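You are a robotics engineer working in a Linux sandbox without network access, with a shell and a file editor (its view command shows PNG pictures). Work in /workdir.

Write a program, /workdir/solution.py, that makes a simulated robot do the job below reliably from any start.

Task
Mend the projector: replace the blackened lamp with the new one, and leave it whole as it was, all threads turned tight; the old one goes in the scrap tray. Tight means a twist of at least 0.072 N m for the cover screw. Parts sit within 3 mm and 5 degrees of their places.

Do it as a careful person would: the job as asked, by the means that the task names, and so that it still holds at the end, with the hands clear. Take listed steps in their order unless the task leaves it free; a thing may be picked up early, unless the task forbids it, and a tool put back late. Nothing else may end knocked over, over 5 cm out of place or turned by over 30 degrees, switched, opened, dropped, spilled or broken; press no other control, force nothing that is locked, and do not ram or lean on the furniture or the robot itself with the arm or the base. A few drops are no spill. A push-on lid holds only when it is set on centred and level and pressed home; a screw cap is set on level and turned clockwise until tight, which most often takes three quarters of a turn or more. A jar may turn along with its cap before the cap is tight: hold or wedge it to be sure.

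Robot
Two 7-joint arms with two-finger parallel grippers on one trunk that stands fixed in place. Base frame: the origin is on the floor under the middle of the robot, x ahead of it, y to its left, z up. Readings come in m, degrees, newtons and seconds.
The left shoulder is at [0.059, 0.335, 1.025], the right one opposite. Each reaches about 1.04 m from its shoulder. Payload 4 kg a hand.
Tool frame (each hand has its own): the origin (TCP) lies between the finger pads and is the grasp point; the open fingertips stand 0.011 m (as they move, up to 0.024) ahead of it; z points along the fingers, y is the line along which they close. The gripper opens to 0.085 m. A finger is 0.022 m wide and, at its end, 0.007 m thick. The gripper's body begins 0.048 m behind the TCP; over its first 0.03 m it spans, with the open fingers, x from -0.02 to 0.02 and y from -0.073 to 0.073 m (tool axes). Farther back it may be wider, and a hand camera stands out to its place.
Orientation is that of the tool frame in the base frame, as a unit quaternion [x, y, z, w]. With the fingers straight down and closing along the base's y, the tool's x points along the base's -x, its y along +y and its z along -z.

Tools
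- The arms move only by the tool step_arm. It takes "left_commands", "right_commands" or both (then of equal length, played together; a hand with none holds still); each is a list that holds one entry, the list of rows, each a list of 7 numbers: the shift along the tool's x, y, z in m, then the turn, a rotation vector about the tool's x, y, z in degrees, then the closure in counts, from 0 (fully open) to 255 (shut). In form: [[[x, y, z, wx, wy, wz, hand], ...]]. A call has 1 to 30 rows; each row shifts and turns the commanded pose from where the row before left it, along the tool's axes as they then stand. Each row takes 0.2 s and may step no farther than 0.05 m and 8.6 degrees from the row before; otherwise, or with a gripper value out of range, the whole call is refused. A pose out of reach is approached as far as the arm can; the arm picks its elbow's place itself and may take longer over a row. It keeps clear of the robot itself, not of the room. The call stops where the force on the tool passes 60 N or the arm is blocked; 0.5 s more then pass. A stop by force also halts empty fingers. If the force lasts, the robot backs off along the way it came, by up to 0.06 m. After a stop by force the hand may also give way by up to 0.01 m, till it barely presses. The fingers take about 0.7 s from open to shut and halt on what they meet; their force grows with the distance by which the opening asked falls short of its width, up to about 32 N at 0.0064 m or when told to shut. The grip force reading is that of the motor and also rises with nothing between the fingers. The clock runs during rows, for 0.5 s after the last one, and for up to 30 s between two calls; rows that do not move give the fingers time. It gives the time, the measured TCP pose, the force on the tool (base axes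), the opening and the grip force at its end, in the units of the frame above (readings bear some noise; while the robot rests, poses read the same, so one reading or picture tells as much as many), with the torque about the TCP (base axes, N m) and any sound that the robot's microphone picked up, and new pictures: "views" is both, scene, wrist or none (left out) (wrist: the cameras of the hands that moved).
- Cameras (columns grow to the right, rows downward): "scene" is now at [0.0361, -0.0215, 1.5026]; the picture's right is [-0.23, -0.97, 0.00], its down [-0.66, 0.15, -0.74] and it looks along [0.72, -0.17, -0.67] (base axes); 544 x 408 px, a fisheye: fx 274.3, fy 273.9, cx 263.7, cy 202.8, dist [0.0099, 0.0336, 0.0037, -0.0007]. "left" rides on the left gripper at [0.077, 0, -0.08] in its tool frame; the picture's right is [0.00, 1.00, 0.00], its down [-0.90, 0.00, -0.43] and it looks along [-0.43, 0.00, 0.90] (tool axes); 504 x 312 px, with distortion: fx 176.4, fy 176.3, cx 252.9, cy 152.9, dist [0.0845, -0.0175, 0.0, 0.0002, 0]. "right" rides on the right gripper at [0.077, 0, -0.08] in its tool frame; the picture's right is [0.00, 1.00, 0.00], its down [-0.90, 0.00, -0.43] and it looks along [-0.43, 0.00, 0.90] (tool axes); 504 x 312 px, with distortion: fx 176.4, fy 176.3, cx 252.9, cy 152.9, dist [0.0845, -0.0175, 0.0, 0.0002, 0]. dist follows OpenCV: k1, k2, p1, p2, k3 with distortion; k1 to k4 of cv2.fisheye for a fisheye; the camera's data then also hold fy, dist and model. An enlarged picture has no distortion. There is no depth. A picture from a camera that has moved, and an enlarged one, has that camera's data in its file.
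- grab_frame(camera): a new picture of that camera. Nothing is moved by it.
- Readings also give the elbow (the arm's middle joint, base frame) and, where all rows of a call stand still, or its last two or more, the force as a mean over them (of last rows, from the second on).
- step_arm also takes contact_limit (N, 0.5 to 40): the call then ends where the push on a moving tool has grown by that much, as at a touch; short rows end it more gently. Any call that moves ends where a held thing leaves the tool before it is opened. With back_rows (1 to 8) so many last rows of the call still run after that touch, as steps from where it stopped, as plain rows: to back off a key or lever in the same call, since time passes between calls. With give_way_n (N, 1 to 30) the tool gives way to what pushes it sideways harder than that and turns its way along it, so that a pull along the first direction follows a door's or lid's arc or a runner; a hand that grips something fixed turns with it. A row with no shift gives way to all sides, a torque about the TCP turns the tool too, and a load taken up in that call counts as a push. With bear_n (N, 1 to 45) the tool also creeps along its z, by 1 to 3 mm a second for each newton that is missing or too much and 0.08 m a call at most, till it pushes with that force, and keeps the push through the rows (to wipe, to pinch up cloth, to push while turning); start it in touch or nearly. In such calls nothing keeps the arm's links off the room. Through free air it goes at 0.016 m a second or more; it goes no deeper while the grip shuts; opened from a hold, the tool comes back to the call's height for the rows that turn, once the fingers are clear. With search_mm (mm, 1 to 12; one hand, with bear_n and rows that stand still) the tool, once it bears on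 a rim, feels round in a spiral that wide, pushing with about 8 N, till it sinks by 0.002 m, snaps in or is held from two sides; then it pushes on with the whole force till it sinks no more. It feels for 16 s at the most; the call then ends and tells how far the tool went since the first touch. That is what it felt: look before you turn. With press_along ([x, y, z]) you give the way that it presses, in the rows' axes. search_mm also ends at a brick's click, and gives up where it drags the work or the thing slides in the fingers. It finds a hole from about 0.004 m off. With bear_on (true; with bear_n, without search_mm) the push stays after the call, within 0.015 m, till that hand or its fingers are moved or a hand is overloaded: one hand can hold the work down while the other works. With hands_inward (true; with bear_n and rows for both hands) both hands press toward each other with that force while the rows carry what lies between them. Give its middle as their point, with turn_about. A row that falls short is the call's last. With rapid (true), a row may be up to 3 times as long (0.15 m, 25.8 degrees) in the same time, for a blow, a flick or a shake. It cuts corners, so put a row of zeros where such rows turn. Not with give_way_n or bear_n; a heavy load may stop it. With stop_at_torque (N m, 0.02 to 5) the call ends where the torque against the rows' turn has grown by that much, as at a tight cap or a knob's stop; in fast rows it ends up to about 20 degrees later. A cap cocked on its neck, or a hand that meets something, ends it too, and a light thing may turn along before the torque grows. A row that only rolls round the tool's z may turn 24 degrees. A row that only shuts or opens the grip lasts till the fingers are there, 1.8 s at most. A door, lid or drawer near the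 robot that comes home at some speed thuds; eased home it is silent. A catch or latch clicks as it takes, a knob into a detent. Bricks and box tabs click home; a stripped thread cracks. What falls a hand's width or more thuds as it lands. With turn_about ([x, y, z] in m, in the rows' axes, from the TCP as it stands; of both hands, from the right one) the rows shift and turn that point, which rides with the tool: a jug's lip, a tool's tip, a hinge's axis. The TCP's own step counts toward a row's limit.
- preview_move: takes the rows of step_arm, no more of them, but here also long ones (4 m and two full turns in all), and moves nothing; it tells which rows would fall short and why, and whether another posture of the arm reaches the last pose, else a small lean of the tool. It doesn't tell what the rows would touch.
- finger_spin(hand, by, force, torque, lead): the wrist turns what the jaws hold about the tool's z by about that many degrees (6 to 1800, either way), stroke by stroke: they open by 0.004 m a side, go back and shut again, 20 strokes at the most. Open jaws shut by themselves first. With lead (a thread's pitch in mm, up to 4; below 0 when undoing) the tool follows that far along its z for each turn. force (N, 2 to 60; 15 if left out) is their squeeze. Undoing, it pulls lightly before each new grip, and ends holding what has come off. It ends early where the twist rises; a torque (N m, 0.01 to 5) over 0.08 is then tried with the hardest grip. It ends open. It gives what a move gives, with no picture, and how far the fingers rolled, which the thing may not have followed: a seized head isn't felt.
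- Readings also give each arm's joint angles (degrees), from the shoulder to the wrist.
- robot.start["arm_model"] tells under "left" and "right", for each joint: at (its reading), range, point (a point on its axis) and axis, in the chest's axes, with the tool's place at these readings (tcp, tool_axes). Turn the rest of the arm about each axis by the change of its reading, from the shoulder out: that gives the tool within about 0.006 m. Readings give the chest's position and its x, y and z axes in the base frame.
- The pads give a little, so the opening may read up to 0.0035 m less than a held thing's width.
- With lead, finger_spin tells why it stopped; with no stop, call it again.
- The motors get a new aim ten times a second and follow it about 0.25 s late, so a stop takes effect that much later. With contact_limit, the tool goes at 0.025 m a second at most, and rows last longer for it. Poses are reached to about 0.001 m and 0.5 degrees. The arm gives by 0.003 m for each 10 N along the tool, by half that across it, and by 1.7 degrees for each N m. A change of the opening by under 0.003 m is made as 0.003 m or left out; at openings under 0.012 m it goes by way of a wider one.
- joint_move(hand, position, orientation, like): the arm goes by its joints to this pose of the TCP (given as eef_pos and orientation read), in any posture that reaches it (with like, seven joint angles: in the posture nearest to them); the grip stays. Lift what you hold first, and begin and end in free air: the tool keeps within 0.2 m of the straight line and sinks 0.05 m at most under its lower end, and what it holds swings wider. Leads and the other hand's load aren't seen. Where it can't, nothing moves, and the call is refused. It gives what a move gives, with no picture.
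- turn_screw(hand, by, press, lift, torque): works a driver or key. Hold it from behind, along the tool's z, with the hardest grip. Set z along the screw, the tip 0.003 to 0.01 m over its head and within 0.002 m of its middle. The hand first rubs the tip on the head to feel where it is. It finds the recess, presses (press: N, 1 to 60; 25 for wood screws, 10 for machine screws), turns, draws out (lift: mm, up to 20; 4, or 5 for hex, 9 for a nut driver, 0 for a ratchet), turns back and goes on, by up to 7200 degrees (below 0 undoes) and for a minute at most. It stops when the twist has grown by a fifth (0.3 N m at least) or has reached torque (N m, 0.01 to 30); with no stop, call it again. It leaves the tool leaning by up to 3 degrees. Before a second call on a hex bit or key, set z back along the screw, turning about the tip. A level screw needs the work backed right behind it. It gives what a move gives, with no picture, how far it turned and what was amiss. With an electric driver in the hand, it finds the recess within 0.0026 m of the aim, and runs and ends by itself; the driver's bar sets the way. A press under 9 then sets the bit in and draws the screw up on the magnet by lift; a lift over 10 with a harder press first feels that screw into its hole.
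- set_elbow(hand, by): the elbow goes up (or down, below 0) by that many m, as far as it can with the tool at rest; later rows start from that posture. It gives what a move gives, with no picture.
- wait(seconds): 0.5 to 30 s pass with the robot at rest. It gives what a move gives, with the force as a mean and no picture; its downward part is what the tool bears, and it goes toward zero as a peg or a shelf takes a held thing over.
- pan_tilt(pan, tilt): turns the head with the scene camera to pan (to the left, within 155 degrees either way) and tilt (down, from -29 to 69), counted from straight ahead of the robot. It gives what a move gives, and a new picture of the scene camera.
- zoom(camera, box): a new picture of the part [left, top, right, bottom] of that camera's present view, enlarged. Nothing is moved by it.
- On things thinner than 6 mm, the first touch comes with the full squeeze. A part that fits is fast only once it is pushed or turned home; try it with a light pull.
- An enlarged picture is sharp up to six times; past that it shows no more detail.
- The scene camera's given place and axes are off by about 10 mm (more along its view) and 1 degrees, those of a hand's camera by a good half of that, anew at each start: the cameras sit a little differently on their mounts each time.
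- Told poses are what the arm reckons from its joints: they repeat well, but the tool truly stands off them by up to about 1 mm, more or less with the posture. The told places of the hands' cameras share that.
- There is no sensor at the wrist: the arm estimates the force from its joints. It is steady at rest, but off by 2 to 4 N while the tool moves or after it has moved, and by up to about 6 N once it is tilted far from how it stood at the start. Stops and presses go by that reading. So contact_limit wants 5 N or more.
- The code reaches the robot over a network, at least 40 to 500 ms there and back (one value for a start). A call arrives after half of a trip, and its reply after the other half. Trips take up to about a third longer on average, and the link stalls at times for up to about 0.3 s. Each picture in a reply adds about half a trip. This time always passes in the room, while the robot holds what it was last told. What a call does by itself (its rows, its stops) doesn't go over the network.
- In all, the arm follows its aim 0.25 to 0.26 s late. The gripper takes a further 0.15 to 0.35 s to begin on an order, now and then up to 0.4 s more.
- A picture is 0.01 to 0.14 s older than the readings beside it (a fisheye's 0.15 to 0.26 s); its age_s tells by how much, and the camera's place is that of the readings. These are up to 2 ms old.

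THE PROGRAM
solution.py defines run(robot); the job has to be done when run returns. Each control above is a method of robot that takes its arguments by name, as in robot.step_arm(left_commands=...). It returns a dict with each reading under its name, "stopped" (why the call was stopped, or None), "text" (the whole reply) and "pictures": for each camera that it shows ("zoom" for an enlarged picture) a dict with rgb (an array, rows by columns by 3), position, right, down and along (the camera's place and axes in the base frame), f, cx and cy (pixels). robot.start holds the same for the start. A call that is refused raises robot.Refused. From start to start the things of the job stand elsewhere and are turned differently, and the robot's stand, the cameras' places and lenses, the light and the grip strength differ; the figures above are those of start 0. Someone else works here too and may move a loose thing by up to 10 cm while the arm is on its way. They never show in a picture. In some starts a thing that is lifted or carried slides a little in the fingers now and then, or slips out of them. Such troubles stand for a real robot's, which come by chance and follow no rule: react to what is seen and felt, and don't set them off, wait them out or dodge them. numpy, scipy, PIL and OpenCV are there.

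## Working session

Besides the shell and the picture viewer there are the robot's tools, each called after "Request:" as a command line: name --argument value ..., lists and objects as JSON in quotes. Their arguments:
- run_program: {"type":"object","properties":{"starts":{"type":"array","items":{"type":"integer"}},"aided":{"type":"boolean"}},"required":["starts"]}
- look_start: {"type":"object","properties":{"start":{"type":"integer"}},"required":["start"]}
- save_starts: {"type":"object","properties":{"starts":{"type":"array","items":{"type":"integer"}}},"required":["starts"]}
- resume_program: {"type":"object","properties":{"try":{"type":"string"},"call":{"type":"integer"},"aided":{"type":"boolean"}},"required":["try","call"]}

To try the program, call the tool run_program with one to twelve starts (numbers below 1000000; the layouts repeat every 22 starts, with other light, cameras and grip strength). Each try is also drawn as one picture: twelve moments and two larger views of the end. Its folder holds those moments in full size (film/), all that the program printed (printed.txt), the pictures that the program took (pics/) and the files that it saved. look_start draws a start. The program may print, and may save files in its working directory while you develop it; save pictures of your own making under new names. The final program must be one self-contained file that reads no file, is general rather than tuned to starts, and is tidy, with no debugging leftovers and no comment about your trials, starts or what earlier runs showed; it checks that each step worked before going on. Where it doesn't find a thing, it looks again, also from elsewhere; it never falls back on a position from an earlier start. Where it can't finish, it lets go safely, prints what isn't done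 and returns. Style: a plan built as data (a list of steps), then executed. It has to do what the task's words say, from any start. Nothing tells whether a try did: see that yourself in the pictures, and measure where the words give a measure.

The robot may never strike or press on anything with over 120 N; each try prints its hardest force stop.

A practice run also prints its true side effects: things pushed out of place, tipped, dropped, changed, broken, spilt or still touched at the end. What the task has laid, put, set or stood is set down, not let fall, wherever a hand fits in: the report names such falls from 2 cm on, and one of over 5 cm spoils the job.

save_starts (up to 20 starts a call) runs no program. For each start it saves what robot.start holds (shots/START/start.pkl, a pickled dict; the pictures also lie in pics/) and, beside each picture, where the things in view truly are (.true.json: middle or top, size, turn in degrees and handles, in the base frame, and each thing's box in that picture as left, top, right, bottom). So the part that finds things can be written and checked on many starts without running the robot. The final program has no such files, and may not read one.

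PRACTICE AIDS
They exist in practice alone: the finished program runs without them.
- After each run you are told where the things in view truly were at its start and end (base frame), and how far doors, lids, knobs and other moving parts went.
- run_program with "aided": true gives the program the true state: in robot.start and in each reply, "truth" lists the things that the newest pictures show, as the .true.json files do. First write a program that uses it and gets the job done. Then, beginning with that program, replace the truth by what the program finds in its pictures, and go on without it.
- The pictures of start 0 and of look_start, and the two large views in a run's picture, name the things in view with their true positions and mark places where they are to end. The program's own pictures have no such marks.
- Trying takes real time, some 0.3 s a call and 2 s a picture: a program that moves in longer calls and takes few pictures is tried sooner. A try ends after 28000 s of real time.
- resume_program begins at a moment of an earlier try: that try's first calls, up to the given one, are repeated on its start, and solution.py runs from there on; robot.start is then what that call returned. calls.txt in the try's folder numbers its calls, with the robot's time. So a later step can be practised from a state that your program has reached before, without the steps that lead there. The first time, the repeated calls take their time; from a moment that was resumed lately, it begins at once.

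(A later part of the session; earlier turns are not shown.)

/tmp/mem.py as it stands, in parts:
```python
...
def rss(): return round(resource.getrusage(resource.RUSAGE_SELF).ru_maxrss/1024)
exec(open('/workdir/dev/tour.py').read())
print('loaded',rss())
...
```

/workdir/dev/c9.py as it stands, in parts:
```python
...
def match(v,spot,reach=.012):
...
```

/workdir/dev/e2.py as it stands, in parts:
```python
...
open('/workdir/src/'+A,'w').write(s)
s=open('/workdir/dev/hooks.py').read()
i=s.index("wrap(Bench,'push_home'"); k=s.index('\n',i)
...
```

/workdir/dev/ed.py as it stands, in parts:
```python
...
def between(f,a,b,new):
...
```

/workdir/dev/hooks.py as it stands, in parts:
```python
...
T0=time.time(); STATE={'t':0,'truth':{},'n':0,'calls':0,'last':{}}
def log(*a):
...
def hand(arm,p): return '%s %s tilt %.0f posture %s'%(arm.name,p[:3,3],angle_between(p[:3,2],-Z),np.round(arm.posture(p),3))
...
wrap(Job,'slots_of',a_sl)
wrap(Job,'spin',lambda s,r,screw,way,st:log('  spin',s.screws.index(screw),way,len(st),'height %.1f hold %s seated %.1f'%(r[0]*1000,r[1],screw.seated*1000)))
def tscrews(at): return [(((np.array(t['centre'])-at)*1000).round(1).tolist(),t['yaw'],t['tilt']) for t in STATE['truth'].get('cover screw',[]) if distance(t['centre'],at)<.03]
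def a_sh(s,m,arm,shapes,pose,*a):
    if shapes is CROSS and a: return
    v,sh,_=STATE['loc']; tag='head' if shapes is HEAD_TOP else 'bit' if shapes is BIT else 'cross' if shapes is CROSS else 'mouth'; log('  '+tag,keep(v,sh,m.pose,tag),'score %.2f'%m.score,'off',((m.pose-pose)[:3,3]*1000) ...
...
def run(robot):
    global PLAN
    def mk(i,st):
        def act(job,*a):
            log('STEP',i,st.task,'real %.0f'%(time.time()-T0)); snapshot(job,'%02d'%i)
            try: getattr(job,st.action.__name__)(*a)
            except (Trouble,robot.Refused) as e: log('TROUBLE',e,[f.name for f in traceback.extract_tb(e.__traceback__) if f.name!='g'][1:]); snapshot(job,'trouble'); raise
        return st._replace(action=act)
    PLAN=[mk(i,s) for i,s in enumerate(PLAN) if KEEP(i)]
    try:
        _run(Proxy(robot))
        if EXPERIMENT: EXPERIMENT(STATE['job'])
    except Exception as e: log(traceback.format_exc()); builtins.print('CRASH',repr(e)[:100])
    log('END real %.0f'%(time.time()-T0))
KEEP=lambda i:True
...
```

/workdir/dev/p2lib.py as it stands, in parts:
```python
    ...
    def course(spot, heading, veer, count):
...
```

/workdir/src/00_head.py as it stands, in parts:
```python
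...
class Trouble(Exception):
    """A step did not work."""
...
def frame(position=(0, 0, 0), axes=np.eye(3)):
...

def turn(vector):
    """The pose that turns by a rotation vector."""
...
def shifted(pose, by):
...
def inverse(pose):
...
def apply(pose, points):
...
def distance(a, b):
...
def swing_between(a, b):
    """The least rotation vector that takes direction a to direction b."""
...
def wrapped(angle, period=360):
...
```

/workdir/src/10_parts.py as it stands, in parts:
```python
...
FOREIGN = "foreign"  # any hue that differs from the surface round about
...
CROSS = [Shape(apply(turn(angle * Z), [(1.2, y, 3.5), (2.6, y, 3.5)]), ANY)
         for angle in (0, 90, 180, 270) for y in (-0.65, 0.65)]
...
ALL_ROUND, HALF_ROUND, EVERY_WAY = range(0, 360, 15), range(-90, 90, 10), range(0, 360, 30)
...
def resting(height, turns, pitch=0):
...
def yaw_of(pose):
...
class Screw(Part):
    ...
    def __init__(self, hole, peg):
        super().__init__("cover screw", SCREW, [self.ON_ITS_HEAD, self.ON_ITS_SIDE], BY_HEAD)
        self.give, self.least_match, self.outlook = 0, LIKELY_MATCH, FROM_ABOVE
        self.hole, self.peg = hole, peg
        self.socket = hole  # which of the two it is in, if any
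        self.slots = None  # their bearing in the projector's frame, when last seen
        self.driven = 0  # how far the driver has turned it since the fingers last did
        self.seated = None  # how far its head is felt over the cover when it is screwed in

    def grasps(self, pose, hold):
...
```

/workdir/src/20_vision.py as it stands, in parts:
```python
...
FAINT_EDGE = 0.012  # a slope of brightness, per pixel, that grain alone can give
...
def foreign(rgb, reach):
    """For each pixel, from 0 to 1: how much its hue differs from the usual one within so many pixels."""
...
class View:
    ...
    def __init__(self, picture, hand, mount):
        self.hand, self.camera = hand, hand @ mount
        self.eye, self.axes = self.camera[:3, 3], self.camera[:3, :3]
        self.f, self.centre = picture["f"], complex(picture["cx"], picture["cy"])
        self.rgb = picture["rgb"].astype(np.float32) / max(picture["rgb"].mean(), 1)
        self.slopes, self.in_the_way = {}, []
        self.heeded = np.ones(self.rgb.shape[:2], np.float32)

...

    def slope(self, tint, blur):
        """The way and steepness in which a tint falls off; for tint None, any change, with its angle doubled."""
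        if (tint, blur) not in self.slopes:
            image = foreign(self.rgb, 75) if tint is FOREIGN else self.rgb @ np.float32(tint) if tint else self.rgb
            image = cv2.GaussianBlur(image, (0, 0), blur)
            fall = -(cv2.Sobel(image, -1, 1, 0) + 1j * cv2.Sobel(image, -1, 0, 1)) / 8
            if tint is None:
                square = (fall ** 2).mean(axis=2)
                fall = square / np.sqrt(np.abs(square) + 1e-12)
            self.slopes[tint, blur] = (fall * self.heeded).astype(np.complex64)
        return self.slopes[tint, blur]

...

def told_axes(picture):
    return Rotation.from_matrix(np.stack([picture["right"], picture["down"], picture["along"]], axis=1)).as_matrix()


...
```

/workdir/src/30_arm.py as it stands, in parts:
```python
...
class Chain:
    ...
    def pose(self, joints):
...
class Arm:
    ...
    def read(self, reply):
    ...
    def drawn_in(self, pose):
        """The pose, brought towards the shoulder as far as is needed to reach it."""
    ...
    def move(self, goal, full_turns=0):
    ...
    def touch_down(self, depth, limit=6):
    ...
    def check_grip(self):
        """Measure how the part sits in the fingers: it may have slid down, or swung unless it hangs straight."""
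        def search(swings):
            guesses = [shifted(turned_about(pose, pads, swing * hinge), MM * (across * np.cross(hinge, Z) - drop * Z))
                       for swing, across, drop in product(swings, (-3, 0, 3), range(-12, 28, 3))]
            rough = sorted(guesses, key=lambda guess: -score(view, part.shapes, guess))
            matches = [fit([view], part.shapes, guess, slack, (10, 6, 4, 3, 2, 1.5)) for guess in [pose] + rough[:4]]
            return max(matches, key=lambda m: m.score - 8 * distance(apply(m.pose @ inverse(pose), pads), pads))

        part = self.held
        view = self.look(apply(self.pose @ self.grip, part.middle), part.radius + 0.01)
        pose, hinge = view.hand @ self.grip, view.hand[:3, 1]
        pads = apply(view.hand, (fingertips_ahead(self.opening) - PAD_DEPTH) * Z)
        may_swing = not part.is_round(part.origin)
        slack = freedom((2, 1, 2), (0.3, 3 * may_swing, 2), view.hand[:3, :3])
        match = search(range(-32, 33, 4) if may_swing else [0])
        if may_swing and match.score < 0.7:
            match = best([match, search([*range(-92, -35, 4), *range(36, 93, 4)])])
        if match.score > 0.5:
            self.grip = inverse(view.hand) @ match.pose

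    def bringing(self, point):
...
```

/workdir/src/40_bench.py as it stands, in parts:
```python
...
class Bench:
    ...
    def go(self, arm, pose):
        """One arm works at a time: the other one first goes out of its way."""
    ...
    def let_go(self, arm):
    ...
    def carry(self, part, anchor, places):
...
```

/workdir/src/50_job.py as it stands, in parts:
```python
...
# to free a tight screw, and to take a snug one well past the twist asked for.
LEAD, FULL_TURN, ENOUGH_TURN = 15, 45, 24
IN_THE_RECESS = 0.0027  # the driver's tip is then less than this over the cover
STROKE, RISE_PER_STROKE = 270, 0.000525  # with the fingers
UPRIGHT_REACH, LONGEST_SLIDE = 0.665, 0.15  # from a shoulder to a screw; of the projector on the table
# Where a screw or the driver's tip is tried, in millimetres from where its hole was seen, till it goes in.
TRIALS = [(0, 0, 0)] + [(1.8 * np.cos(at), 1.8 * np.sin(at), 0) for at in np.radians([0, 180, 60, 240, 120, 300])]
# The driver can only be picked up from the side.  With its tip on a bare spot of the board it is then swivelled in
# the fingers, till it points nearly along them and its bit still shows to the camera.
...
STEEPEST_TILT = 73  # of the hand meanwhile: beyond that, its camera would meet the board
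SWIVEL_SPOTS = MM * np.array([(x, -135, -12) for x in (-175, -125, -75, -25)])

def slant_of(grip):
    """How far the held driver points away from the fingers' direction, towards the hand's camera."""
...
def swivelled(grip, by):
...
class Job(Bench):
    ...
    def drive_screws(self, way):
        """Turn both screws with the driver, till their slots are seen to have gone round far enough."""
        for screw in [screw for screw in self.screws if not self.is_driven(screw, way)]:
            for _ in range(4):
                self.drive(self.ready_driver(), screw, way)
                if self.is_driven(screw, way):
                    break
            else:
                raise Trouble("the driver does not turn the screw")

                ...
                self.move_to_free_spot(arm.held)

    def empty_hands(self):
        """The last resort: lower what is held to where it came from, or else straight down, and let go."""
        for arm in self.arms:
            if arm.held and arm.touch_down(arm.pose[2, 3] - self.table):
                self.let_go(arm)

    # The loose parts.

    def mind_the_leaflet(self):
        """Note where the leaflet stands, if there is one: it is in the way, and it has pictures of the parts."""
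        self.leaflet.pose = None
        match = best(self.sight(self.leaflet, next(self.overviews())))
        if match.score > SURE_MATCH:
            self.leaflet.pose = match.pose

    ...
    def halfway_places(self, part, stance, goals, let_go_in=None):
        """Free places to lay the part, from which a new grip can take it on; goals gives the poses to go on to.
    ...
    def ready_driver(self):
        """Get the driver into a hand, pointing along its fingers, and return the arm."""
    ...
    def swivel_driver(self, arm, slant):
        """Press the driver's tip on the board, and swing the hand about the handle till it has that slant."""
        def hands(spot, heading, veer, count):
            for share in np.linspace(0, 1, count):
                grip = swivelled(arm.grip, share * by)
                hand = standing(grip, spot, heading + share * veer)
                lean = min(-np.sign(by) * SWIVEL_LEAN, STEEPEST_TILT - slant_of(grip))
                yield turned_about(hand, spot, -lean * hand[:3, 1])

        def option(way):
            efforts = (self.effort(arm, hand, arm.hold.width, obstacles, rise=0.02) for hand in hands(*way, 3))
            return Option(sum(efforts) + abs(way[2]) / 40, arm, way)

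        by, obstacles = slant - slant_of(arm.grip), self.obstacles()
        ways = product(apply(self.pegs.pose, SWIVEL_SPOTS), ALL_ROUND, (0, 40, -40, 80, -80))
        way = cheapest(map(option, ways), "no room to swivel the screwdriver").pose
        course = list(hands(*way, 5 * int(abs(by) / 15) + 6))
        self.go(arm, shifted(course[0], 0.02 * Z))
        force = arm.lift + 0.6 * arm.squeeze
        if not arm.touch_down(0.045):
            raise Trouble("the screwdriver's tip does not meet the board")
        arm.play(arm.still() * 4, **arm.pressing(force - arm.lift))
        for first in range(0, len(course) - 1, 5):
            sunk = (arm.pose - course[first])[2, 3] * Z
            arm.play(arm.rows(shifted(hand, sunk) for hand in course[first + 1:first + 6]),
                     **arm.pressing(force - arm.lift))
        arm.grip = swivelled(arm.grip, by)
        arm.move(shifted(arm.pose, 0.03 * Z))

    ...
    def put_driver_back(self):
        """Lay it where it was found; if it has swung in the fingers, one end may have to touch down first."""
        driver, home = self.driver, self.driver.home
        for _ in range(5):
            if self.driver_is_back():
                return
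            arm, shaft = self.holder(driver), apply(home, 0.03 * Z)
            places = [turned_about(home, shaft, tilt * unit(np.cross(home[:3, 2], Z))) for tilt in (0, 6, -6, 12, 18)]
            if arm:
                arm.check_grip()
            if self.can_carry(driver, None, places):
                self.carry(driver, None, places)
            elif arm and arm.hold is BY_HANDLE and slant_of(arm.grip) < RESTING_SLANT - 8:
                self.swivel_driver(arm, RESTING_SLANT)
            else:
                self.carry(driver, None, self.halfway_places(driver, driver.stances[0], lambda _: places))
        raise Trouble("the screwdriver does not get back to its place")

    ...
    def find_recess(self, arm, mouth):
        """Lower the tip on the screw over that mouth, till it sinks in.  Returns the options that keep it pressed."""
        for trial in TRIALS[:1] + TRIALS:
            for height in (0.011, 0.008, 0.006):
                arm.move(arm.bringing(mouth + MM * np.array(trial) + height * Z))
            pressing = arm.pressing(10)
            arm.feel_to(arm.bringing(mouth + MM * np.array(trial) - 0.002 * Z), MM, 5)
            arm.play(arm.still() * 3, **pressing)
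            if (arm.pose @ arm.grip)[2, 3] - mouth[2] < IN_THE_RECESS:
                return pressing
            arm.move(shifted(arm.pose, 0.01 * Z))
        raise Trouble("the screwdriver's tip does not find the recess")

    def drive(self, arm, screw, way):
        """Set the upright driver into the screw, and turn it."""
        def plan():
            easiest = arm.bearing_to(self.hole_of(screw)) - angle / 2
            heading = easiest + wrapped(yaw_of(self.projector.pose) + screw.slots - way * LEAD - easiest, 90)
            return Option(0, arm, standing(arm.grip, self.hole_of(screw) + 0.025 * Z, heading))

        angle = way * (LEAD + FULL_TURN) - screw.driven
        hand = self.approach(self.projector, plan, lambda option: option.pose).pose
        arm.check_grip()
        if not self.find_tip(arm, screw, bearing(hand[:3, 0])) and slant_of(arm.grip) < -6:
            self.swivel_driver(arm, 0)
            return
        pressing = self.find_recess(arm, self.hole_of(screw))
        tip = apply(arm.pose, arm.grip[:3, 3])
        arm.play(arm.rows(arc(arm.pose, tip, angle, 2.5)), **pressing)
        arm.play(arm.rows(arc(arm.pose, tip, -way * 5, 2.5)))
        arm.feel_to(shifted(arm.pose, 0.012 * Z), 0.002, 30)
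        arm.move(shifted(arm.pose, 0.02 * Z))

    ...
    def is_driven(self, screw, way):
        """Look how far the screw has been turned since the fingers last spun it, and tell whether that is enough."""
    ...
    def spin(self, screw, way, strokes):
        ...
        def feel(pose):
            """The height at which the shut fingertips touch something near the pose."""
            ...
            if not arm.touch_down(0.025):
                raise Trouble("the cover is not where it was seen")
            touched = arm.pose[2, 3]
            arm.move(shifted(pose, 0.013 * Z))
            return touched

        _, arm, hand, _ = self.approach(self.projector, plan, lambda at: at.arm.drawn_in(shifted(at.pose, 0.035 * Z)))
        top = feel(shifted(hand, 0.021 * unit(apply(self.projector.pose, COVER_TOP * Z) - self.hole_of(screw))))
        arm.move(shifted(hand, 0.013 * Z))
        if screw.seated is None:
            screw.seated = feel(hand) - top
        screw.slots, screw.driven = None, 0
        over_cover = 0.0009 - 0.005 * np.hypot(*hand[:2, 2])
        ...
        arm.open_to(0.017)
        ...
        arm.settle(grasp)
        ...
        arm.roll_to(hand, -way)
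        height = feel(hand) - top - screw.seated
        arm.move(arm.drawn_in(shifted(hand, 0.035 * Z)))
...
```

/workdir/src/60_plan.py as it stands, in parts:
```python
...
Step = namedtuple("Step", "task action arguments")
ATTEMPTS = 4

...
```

```bash
cd /workdir; cat > /tmp/e.py <<'EOF'
import sys; sys.path.insert(0,'/workdir/dev'); from ed import *
between(V,"    def slope(self, tint, blur):","def told_axes",'''    @lru_cache(maxsize=8)
    def slope(self, tint, blur):
        """The way and steepness in which a tint falls off; for tint None, any change, with its angle doubled."""
        image = foreign(self.rgb, 75) if tint is FOREIGN else self.rgb @ np.float32(tint) if tint else self.rgb
        image = cv2.GaussianBlur(image, (0, 0), blur)
        fall = -(cv2.Sobel(image, -1, 1, 0) + 1j * cv2.Sobel(image, -1, 0, 1)) / 8
        if tint is None:
            square = (fall ** 2).mean(axis=2)
            fall = square / np.sqrt(np.abs(square) + 1e-12)
        return (fall * self.heeded).astype(np.complex64)

    @lru_cache(maxsize=20)
    def edges(self, tint, blur):
        """The slope, with all clear edges made equally steep."""
        fall = self.slope(tint, blur)
        return fall / np.hypot(np.abs(fall), np.float32(FAINT_EDGE / blur))


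''')
sub(V,"        self.slopes, self.in_the_way = {}, []\n","        self.in_the_way = []\n")
# grip
sub(A,"""            return max(matches, key=lambda m: m.score - 8 * distance(apply(m.pose @ inverse(pose), pads), pads))
""","""            return max(matches, key=lambda m: m.score - 8 * np.linalg.norm(apply(m.pose - pose, part.middle)))
""")
sub(A,"""            self.grip = inverse(view.hand) @ match.pose
""","""            seen = inverse(view.hand) @ match.pose
            self.grip = frame(seen[:3, 3]) @ turn(swing_between(self.grip[:3, 2], seen[:3, 2])) @ frame(
                axes=self.grip[:3, :3])
""")
# driver
sub(J,'''        for screw in [screw for screw in self.screws if not self.is_driven(screw, way)]:
            for _ in range(4):
                self.drive(self.ready_driver(), screw, way)
                if self.is_driven(screw, way):
                    break
''','''        lag = 0  # of the bit's blades behind the fingers, if they have the handle by its corners
        for screw in [screw for screw in self.screws if not self.is_driven(screw, way)]:
            for _ in range(4):
                self.drive(self.ready_driver(), screw, way, lag)
                if self.is_driven(screw, way):
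                    break
                lag += FULL_TURN - PLAY - way * screw.driven
''')
sub(J,"LEAD, FULL_TURN, ENOUGH_TURN = 15, 45, 24","LEAD, PLAY, FULL_TURN, ENOUGH_TURN = 15, 6, 45, 24")
sub(J,"    def drive(self, arm, screw, way):","    def drive(self, arm, screw, way, lag):")
sub(J,"""            heading = easiest + wrapped(yaw_of(self.projector.pose) + screw.slots - way * LEAD - easiest, 90)
""","""            heading = easiest + wrapped(yaw_of(self.projector.pose) + screw.slots + way * (lag - LEAD) - easiest, 90)
""")
sub(J,"""            self.swivel_driver(arm, 0)
            return
""","""            self.swivel_driver(arm, 0)
            raise Trouble("the screwdriver's handle hides its tip")
""")
sub(J,"""        self.go(arm, shifted(course[0], 0.02 * Z))
        force""","""        self.go(arm, shifted(course[0], 0.02 * Z))
        arm.check_grip()
        if abs(slant_of(arm.grip) + by - slant) > 6:
            return
        force""")
sub(J,"""        arm.grip = swivelled(arm.grip, by)
        arm.move""","""        arm.grip = swivelled(arm.grip, by)
        arm.move""")
sub(J,"""                self.carry(driver, None, self.halfway_places(driver, driver.stances[0], lambda _: places))
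""","""                let_go_in = TIP_UP if arm and slant_of(arm.grip) > 105 else None
                self.carry(driver, None, self.halfway_places(driver, driver.stances[0], lambda _: places, let_go_in))
""")
sub(J,"""SWIVEL_SPOTS = ""","""TIP_UP = resting(0.047, ALL_ROUND, 112)  # how it is laid down when it has swung too far back
SWIVEL_SPOTS = """)
between(J,"    def empty_hands(self):","    # The loose parts.",'''    def empty_hands(self):
        """The last resort: lower what is held over where it came from, and let go."""
        for arm in self.arms:
            if arm.held:
                way_back = apply(arm.held.origin - arm.pose @ arm.grip, arm.held.middle) * [1, 1, 0]
                self.go(arm, arm.drawn_in(shifted(arm.pose, way_back)))
                if arm.touch_down(arm.pose[2, 3] - self.table):
                    self.let_go(arm)

''')
# spin
sub(P,"""        self.seated = None  # how far its head is felt over the cover when it is screwed in
""","")
sub(J,"""        arm.move(shifted(hand, 0.013 * Z))
        if screw.seated is None:
            screw.seated = feel(hand) - top
""","""        if abs(top - hand[2, 3]) > 0.003:
            raise Trouble("the cover is not at the height where it was seen")
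        arm.move(shifted(hand, 0.013 * Z))
""")
sub(J,"height = feel(hand) - top - screw.seated","height = feel(hand) - top - SEATED_HEIGHT")
sub(J,"STROKE, RISE_PER_STROKE = 270, 0.000525  # with the fingers\n","""SEATED_HEIGHT = 0.004  # of a screw's head over the cover, as the fingers feel it
STROKE, RISE_PER_STROKE = 270, 0.000525  # with the fingers
""")
sub(J,"""TRIALS = [(0, 0, 0)] + [(1.8 * np.cos(at), 1.8 * np.sin(at), 0) for at in np.radians([0, 180, 60, 240, 120, 300])]
""","""TRIALS = [0 * X] + [apply(turn(angle * Z), radius * X) for radius, angles in (
    (1.8, (0, 180, 60, 240, 120, 300)), (3.1, range(30, 360, 60))) for angle in angles]
""")
sub(J,"MM * np.array(trial)","MM * trial",0)
sub(L,"ATTEMPTS = 4","ATTEMPTS = 6")
EOF
python3 /tmp/e.py; sed -i "s/'height %.1f hold %s seated %.1f'%(r\[0\]\*1000,r\[1\],screw.seated\*1000)/'height %.1f hold %s'%(r[0]*1000,r[1])/" dev/hooks.py
python3 - <<'EOF'
s=open('/workdir/dev/hooks.py').read()
s=s.replace("log('END real %.0f'%(time.time()-T0))","import resource; log('END real %.0f rss %.0f'%(time.time()-T0,resource.getrusage(resource.RUSAGE_SELF).ru_maxrss/1024))")
s=s.replace("def a_sh(s,m,arm,shapes,pose,*a):\n    if shapes is CROSS and a: return","def a_sh(s,m,arm,shapes,pose,*a):\n    if shapes is CROSS: return")
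open('/workdir/dev/hooks.py','w').write(s)
EOF
python3 /tmp/mem.py; grep -n 'apply(.*pose - \|origin - ' src/*.py
```

```text
loaded 87
tour 275 [5, 5, 5, 5, 5, 5, 5, 5] (313, 504, 3)
projector 275 8.1s 0.838 [0, 0, 0, 0, 0]
pair of pegs 275 1.8s 0.786 [0, 0, 0, 0, 0]
new lamp 275 1.9s 0.734 [0, 0, 0, 0, 0]
screwdriver 275 2.4s 0.908 [0, 0, 0, 0, 0]
src/30_arm.py:330:            return max(matches, key=lambda m: m.score - 8 * np.linalg.norm(apply(m.pose - pose, part.middle)))
src/50_job.py:191:                way_back = apply(arm.held.origin - arm.pose @ arm.grip, arm.held.middle) * [1, 1, 0]
```

```bash
cd /workdir; wc -l src/*; cat build.sh smoke.sh; cat src/00_head* src/10_parts*
```

```text
   115 src/00_head.py
   268 src/10_parts.py
   245 src/20_vision.py
   357 src/30_arm.py
   494 src/40_bench.py
   584 src/50_job.py
    64 src/60_plan.py
  2127 total
#!/bin/bash
# ./build.sh final | ./build.sh dev ['extra python']
cd /workdir; cat src/*.py > solution.py
if [ "$1" = dev ]; then cat dev/hooks.py >> solution.py; echo -e "$2" >> solution.py; fi
python3 -m py_compile solution.py && wc -l solution.py
#!/bin/bash
mkdir -p /tmp/smoke; cd /tmp/smoke; rm -f *; python3 -m pyflakes /workdir/solution.py 2>/dev/null | grep -i undefined; python3 - <<'PY'
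import runpy,pickle
class R:
    start=pickle.load(open('/workdir/shots/0/start.pkl','rb'))
    class Refused(Exception): pass
    def __getattr__(s,n):
        def f(**k): raise SystemExit('smoke ok: first call '+n)
        return f
runpy.run_path('/workdir/solution.py')['run'](R())
PY
"""Replace the projector's blackened lamp with the new one.

The head camera finds the parts and the hand cameras measure them, both by matching known outlines.  The stubby
screwdriver breaks the cover screws loose and gives them their last, tight turn; the fingers spin them out and in.
While the cover is off, the screws stand in the two hollow pegs on the board.

Lengths are in metres and angles in degrees.  A pose is a 4 x 4 matrix, in the base frame unless said otherwise.
"""
from collections import namedtuple
from functools import lru_cache
from itertools import product

import cv2
import numpy as np
from scipy.linalg import block_diag
from scipy.ndimage import map_coordinates
from scipy.spatial import ConvexHull
from scipy.spatial.transform import Rotation


class Trouble(Exception):
    """A step did not work."""


# ---------------------------------------------------------------------------------------------------- geometry

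X, Y, Z = np.eye(3)
MM = 0.001


def frame(position=(0, 0, 0), axes=np.eye(3)):
    pose = np.eye(4)
    pose[:3, :3], pose[:3, 3] = axes, position
    return pose


def turn(vector):
    """The pose that turns by a rotation vector."""
    return frame(axes=Rotation.from_rotvec(vector, degrees=True).as_matrix())


def turn_of(pose):
    return Rotation.from_matrix(pose[:3, :3]).as_rotvec(degrees=True)


def turned_about(pose, point, vector):
    return frame(point) @ turn(vector) @ frame(-np.asarray(point)) @ pose


def shifted(pose, by):
    return frame(by) @ pose


def at_least(pose, height):
    return shifted(pose, max(height - pose[2, 3], 0) * Z)


def inverse(pose):
    return np.linalg.inv(pose)


def apply(pose, points):
    return np.asarray(points) @ pose[:3, :3].T + pose[:3, 3]


def unit(vector):
    return vector / (np.linalg.norm(vector, axis=-1, keepdims=True) + 1e-12)


def distance(a, b):
    return float(np.linalg.norm(np.subtract(a, b)))


def level_distance(a, b):
    return np.linalg.norm(np.subtract(a, b)[..., :2], axis=-1)


def angle_between(a, b):
    return np.degrees(np.arccos(np.clip(np.sum(unit(a) * unit(b), axis=-1), -1, 1)))


def swing_between(a, b):
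    """The least rotation vector that takes direction a to direction b."""
    return unit(np.cross(a, b)) * angle_between(a, b)


def bearing(vector):
    return np.degrees(np.arctan2(vector[1], vector[0]))


def wrapped(angle, period=360):
    return (angle + period / 2) % period - period / 2


def pointing(heading, tilt=0, roll=0):
    """A hand that points down, leans by tilt towards heading and is rolled; unrolled, its camera trails."""
    return frame(axes=Rotation.from_euler("ZYZ", [heading, 180 - tilt, roll], degrees=True).as_matrix())


def gap_between(a, b):
    """How far apart two boxes are at least; each is given by its eight corners."""
    sides_a, sides_b = unit(a[[1, 2, 4]] - a[0]), unit(b[[1, 2, 4]] - b[0])
    axes = np.vstack([sides_a, sides_b, unit(np.cross(sides_a[:, None], sides_b).reshape(9, 3))])
    a, b = a @ axes.T, b @ axes.T
    return np.maximum(a.min(axis=0) - b.max(axis=0), b.min(axis=0) - a.max(axis=0)).max()


def freedom(shifts, turns, axes=np.eye(3)):
    """How far a pose may be off: in millimetres along each axis, and in degrees about it."""
    return block_diag(axes * shifts * MM, axes * np.radians(turns))


def is_near(pose, other, within, degrees):
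    error = inverse(pose) @ other
    return np.linalg.norm(error[:3, 3]) < within and np.linalg.norm(turn_of(error)) < degrees


# ---------------------------------------------------------------------------------------------------- the parts

# A tint is a mix of red, green and blue that is higher on a shape than round it.
DARK, LIGHT = (-.33, -.33, -.33), (.33, .33, .33)
RED, AMBER, BLUE, STEEL = (.8, -1, 0), (.4, 0, -.9), (-1, -.4, 1.2), (1.3, 0, -1)
ANY, HIDES = None, ()  # any edge will do; the shape only hides others
FOREIGN = "foreign"  # any hue that differs from the surface round about


class Shape:
    """A convex body or patch, or a single edge with the tint on its right.  Its points are given in millimetres."""

    def __init__(self, points, tint):
        self.points, self.tint = MM * np.array(points, float), tint
        self.box = np.array(list(product(*zip(self.points.min(axis=0), self.points.max(axis=0)))))
        self.solid = np.linalg.matrix_rank(self.points - self.points[0], 1e-6) == 3
        if self.solid:
            self.faces = np.unique(ConvexHull(self.points).equations.round(7), axis=0) + [0, 0, 0, 0.1 * MM]

    def hides(self, eye, points):
        if not self.solid:
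            return np.zeros(len(points), bool)
        start, end = self.faces @ np.append(eye, 1), points @ self.faces[:, :3].T + self.faces[:, 3]
        crossing = start / (start - end + 1e-15)
        enters = np.where(start > 0, np.where(end < 0, crossing, 1), 0).max(axis=1)
        return enters < np.where((start <= 0) & (end > 0), crossing, 1).min(axis=1)


def in_sight(eye, points, in_the_way):
    """Which of the points can be seen past the (shapes, pose) pairs."""
    seen = np.ones(len(points), bool)
    for shapes, pose in in_the_way:
        back = inverse(pose)
        local_eye, local_points = apply(back, eye), apply(back, points)
        for shape in shapes:
            seen &= ~shape.hides(local_eye, local_points)
    return seen


def lathe(profile, tint, at=(0, 0), squareness=2):
    """A body round the z axis, from (height, radius) pairs."""
    angles = np.linspace(0, 2 * np.pi, 32, endpoint=False)
    ring = np.stack([np.cos(angles), np.sin(angles)], axis=1)
    ring = ring / np.linalg.norm(ring, squareness, axis=1, keepdims=True)
    return Shape([(*(at + radius * way), height) for height, radius in profile for way in ring], tint)


def block(xs, ys, zs, tint=HIDES):
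    return Shape(list(product(xs, ys, zs)), tint)


def mirrored(tint, *edges):
    """The edges, and their images on the other side of y = 0."""
    return [Shape(ends, tint) for a, b in edges for ends in ([a, b], np.multiply([b, a], [1, -1, 1]))]


def middle_of(shapes):
    corners = np.vstack([shape.box for shape in shapes])
    return (corners.min(axis=0) + corners.max(axis=0)) / 2


def radius_of(shapes):
    return np.linalg.norm(np.vstack([shape.points for shape in shapes]) - middle_of(shapes), axis=1).max()


# The open fingers as their own camera sees them, in the tool frame.
FINGER_RIMS = mirrored(
    DARK, [(9.56, -49.3, 9.38), (9.56, -43.7, 9.38)], [(6, -42.5, 11), (-5, -42.5, 11)],
    [(-10.91, -42.5, 3), (-10.91, -42.5, -24)], [(-10.91, -43.5, -26.25), (-10.91, -46, -26.25)],
    [(7, -55.77, -22), (7, -55.77, -11)], [(7, -68.44, -33.77), (7, -62.34, -31.56)])
FINGER_SEAMS = mirrored(
    DARK, [(10.91, -43.95, -23), (10.91, -43.95, 4)], [(10.91, -48.9, -26.36), (10.91, -45.1, -26.36)],
    [(10.91, -49.05, -8), (10.91, -49.05, -24)])

# The projector and all that sits in it share one frame: on the deck, under the middle of the lamp; the lens is to -x.
DECK_HEIGHT, COVER_TOP = 0.0672, 0.0763
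POSTS = [(36.5, 15), (-36.5, -15)]
GATE = block((-73, -66), (-52, 52), (-5, 73))
PROJECTOR = [
    block((-136, 58), (-58, 58), (-57, -5), BLUE), block((-132, -73), (-30, 30), (-5, 59), BLUE), GATE,
    block((-179, -132), (-19, 19), (15, 53), DARK), lathe([(0, 15.1), (12.9, 15.1)], HIDES),
    *[lathe([(0, 4.5), (72, 4.5)], HIDES, at) for at in POSTS]]
DECK = [
    block((-45.4, 45.4), (-23, 23), [0], STEEL), lathe([(12.9, 15.1)], ANY), lathe([(12.9, 8.4)], DARK),
    *[lathe([(72, 4.5)], ANY, at) for at in POSTS], *[shape for shape in PROJECTOR if shape.tint is HIDES]]
COVER = [
    block((-49.9, 49.9), (-27, 27), (-4.7, 76.3), ANY),
    *[block((x - 1.48, x + 1.48), (-16.9, 16.9), [76.3], DARK) for x in 7.755 * np.arange(-2.5, 3)],
    *[block((-33.6, 33.6), [y], (z - 1.6, z + 1.6), DARK) for y in (-27, 27) for z in 42.2 + 8 * np.arange(-2, 3)]]
SHIELD = [lathe([(0, 19.5), (17.5, 19.5)], DARK), lathe([(17.5, 19.5), (44.6, 19.5)], ANY),
          lathe([(44.6, 19.5), (65.7, 19.5), (66, 18.3)], DARK)]
LAMP_ENDS = [lathe([(0, 6.2), (0.6, 7.75), (16.1, 7.75)], AMBER),
             lathe([(48.9, 12.35), (52.7, 12.35), (55.5, 9.2), (57, 3)], ANY)]
BULB = [(16.1, 9.7), (19.1, 12.35), (48.9, 12.35)]
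QUADRANTS = list(product((-1, 1), (-1, 1)))
TRAY = [Shape([(sx * x, sy * y, z) for x, y in ((70, 45), (65, 50)) for sx, sy in QUADRANTS for z in (0, 25)], RED)]
LEAFLET = [block((-150, 150), (-210, 210), (-5, 0), LIGHT)]

# The two hollow pegs for the screws, from between their tops, and the rest of the board that they stand on.
PEG_SPOTS = [(-22.6, 0), (22.6, 0)]
PEGS = [lathe([(-12, 8.15), (0, 8.15)], ANY, at) for at in PEG_SPOTS]
PEG_TOPS = [lathe([(0, 8.15)], ANY, at) for at in PEG_SPOTS]
PEG_HOLES = [lathe([(0, 2.9)], DARK, at) for at in PEG_SPOTS]
BOARD_CORNER = [Shape([(63, 45, -12), end], ANY) for end in ((-45, 45, -12), (63, -30, -12))]
BOARD = [block((-207, 63), (-215, 45), [-12], ANY),
         *[lathe([(-12, 13.8), (0, 13.8)], ANY, (x, 0)) for x in (-159.5, -90)],
         *[lathe([(0, 8.9)], DARK, (x, 0)) for x in (-159.5, -90)]]

# The screwdriver, from its tip along z.
DRIVER = [
    lathe([(0, 1), (1.5, 2.2), (3.4, 2.9), (15.4, 2.9)], DARK), lathe([(15.4, 2.8), (42.5, 2.8)], HIDES),
    lathe([(42.5, 7), (43.8, 12.3), (45.5, 13.7), (54, 12.6)], RED, squareness=2.4),
    lathe([(54, 12.6), (63.3, 16.7), (77.9, 17.4), (88.9, 16.3)], DARK, squareness=2.4),
    lathe([(88.9, 16.3), (90, 14.6), (92.9, 8.8), (95.4, 1)], RED, squareness=2.4)]
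# Its bit, as it shows from behind the handle: two shoulders, and the end of the bright shaft.
BIT = mirrored(DARK, [(0, 3.05, 3.6), (0, 3.05, 11)], [(0, 1.5, 0.4), (0, 2.9, 2.6)]) + mirrored(
    LIGHT, [(-2.5, 1.2, 15.4), (-1.4, 2.4, 15.4)], [(-2.8, 0, 15.4), (-2.6, 1.1, 15.4)])

# A cover screw, from under its head: the whole of it, the head's bevelled top and the edges of its slots.
HEAD_HEIGHT, SHANK_LENGTH, THREAD_LENGTH = 0.0035, 0.007, 0.0028
SCREW = [lathe([(0, 4.5), (2.85, 4.5), (3.5, 3.7)], ANY), lathe([(-7, 1.5), (-6.5, 2), (0, 2)], ANY)]
HEAD_TOP = [lathe([(3.5, 3.7)], ANY), lathe([(2.85, 4.5), (3.5, 3.7)], ANY)]
CROSS = [Shape(apply(turn(angle * Z), [(1.2, y, 3.5), (2.6, y, 3.5)]), ANY)
         for angle in (0, 90, 180, 270) for y in (-0.65, 0.65)]
MOUTH = [lathe([(0, 2.85)], ANY)]  # of a hole for it
# Its flanks mirror what it rests on: all that shows of a fallen one is what faces up.
SCREW_TOP = [lathe([(3.2, 4.2)], FOREIGN), lathe([(3.5, 3.7)], ANY), lathe([(3.5, 2.75)], ANY)]
SCREW_UNDERSIDE = [lathe([(0, 4.5)], FOREIGN), lathe([(-7, 1.5), (-6.5, 2), (0, 2)], ANY)]
SCREW_SIDE = mirrored(
    FOREIGN, [(-2, 0, -5.8), (-1.4, 1, -5.9)], [(-0.7, 1.85, -5.3), (-0.7, 1.75, -1.9)], [(2.2, 2, 4.2), (3.3, 0, 4.2)],
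    [(-3.9, 2.4, 0), (-3, 3.4, 0.2)], [(-2.6, 3.8, 1.1), (-2.6, 3.9, 3.6)]) + mirrored(
    LIGHT, [(-4.5, 0, 0), (-3.9, 2.25, 0)], [(-4.5, 0, 2.7), (-3.9, 2.25, 2.7)], [(-3.1, 2, 4.1), (-3.7, 0, 4.1)])

# How a thing can rest: its pose over the table, and the turns about the vertical that make it look different.
Stance = namedtuple("Stance", "pose turns")
ALL_ROUND, HALF_ROUND, EVERY_WAY = range(0, 360, 15), range(-90, 90, 10), range(0, 360, 30)

# How it is gripped: its width, the fingers' opening beforehand and the least gap that they need, the height on its
# axis where the pads go and the fingertips' least distance from what it rests on; for when it is not upright, the
# directions of the hand's camera from its axis and the hand's leans, best first; and the last stretch of the way
# down, on which the fingers are meant to touch.
Hold = namedtuple("Hold", "width opening least_gap height floor_gap headings leans touch", defaults=[0])
UPRIGHT_LEANS = (0, 5, -5, 10, -10, 15, -15, 20, -20, 25, -25)
PINCH_LEANS = (20, 25, 30, 15, 35, 40)
LYING_LEANS = (45, 40, 50, 35, 30, 25, 20, 10, 0)
BY_BULB = Hold(0.0247, 0.0407, 0.003, 0.036, 0.003, (180, 0), LYING_LEANS)
BY_BASE = Hold(0.0155, 0.0235, -0.008, 0.006, 0.003, (0,), (50, 45))
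BY_SLEEVE = Hold(0.039, 0.055, 0.003, 0.056, 0.003, (180, 0), LYING_LEANS)
BY_SIDES = Hold(0.054, 0.07, 0.003, 0.054, 0.003, (), ())
BY_HANDLE = Hold(0.035, 0.051, 0.003, 0.0775, 0.007, (180,), (15, 20, 10, 25))
BY_HANDLE_ANYHOW = BY_HANDLE._replace(headings=(180, 0), leans=(0, 10, 20, 30, 40))
BY_HEAD = Hold(0.009, 0.0135, 0.002, 0.0015, 0, (180, 0), (0, 15, 30, 45), 0.007)

FROM_ABOVE = 0.155, (0, 15, 30)  # a camera's distance and its slants
FAIR_MATCH, LIKELY_MATCH, CLEAR_MATCH, SURE_MATCH = 0.45, 0.53, 0.6, 0.75


def resting(height, turns, pitch=0):
    return Stance(frame(height * Z) @ turn(pitch * Y), turns)


def yaw_of(pose):
    return bearing(pose[:3, 1]) - 90


def is_upright(pose):
    return pose[2, 2] > 0.95


class Part:
    def __init__(self, name, shapes, stances, *holds):
        self.name, self.shapes, self.stances, self.holds = name, shapes, stances, holds
        self.middle, self.radius = middle_of(shapes), radius_of(shapes)
        self.pose = None  # while it is not known, or the part is in a hand
        self.home = self.origin = None  # where it was first picked up, and where last
        self.lost_at = None  # where the hand was when it last let go
        self.give = 4 if self.radius > 0.1 else 1.5  # millimetres that a match may raise or lower it
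        self.least_match, self.clarity = CLEAR_MATCH, 0  # the score that it needs to be believed, and the last one
        self.outlook = self.radius + 0.22, (30, 45, 15)  # from how far it is best looked at, and at what slants

    @property
    def centre(self):
        return apply(self.pose, self.middle)

    def places(self, spots, stance, yaws):
        """Its poses when it rests in that stance with its middle over one of the spots."""
        centred = shifted(stance.pose, -apply(stance.pose, self.middle) * [1, 1, 0])
        return [frame(spot) @ turn(yaw * Z) @ centred for spot in spots for yaw in yaws]

    def poses_at(self, spot):
        """The ways in which it can look when it rests on a spot of the table."""
        return [pose for stance in self.stances for pose in self.places([spot], stance, stance.turns)]

    def is_round(self, pose):
        return abs(pose[2, 2]) > 0.95 and len(self.stances[0].turns) == 1

    def slack(self, pose):
        """How far a match may shift and turn it while it rests."""
        return freedom((10, 10, self.give), (0, 0, 0 if self.is_round(pose) else 5))

    def boxes(self, pose):
        return apply(pose, [shape.box for shape in self.shapes if shape.solid])

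    def share_in_sight(self, pose, eye, in_the_way):
        return in_sight(eye, np.vstack(self.boxes(pose)), in_the_way).mean()

    def grip_in(self, hand, pose):
        """Its pose in the frame of a hand that takes it.  What is round counts as turned like the hand."""
        return inverse(hand) @ pose @ turn(self.is_round(pose) * yaw_of(inverse(pose) @ hand) * Z)

    def grasps(self, pose, hold):
        """The poses of a hand that holds the part where it rests, each with a cost."""
        if is_upright(pose):
            headings, leans = yaw_of(pose) + np.array(ALL_ROUND if self.is_round(pose) else (0, 180)), UPRIGHT_LEANS
        else:
            headings, leans = bearing(pose[:3, 2]) + np.array(hold.headings), hold.leans
        floor = min(apply(pose, shape.points)[:, 2].min() for shape in self.shapes) + hold.floor_gap
        for (rank, lean), heading in product(enumerate(leans), headings):
            hand = pointing(heading, lean, 180)
            along = hand[:3, 2]
            tips = apply(pose, hold.height * Z) + PAD_DEPTH * along
            tips += along * max(floor + FINGER_HALF * abs(hand[2, 0]) - tips[2], 0) / along[2]
            yield 0.4 * rank, shifted(hand, tips - fingertips_ahead(hold.width) * along)


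class Socket:
    """A hole in a thing; the head of a loose screw in it stands so much over its mouth."""

    def __init__(self, thing, mouth, rise):
        self.thing, self.rise, self.offset = thing, rise, frame(mouth)
        self.places = [frame(mouth + rise * Z) @ turn(yaw * Z) for yaw in ALL_ROUND]

    @property
    def mouth(self):
        return self.thing.pose @ self.offset


class Screw(Part):
    ON_ITS_TIP, ON_ITS_HEAD = resting(SHANK_LENGTH, [0]), resting(HEAD_HEIGHT, [0], 180)
    ON_ITS_SIDE, TOPPLING = resting(0.0042, ALL_ROUND, 68), resting(0.012, ALL_ROUND, 105)
    LEANING_IN_A_HOLE = resting(0.0027, ALL_ROUND, 37)

    def __init__(self, hole, peg):
        super().__init__("cover screw", SCREW, [self.ON_ITS_HEAD, self.ON_ITS_SIDE], BY_HEAD)
        self.give, self.least_match, self.outlook = 0, LIKELY_MATCH, FROM_ABOVE
        self.hole, self.peg = hole, peg
        self.socket = hole  # which of the two it is in, if any
        self.slots = None  # their bearing in the projector's frame, when last seen
        self.driven = 0  # how far the driver has turned it since the fingers last did

    def grasps(self, pose, hold):
        """The head goes between the lowest corners of the fingers, which touch what it rests on."""
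        head, rise = apply(pose, hold.height * Z), self.socket.rise if self.socket else 0
        floor = apply(pose, self.shapes[0].points)[:, 2].min() - rise
        if self.is_round(pose):
            headings, rolls = ALL_ROUND, [0]
        else:
            headings, rolls = bearing(pose[:3, 2]) + np.array(hold.headings), (0, 6, -6, 12, -12)
        leans = PINCH_LEANS if is_upright(pose) else hold.leans
        for (rank, lean), heading, roll in product(enumerate(leans), headings, rolls):
            hand = turn(roll * pose[:3, 2]) @ pointing(heading, lean, 180)
            height = head[2] - floor - 0.012 * abs(hand[2, 1])
            inward = min(height / max(2 * hand[2, 0], 0.01), 0.0025)
            depth = (inward * hand[2, 0] - height) / hand[2, 2]
            pinched = apply(hand, [inward - FINGER_HALF, 0, fingertips_ahead(hold.width) - depth])
            yield 0.4 * rank + 0.1 * abs(roll), shifted(hand, head - pinched)
```

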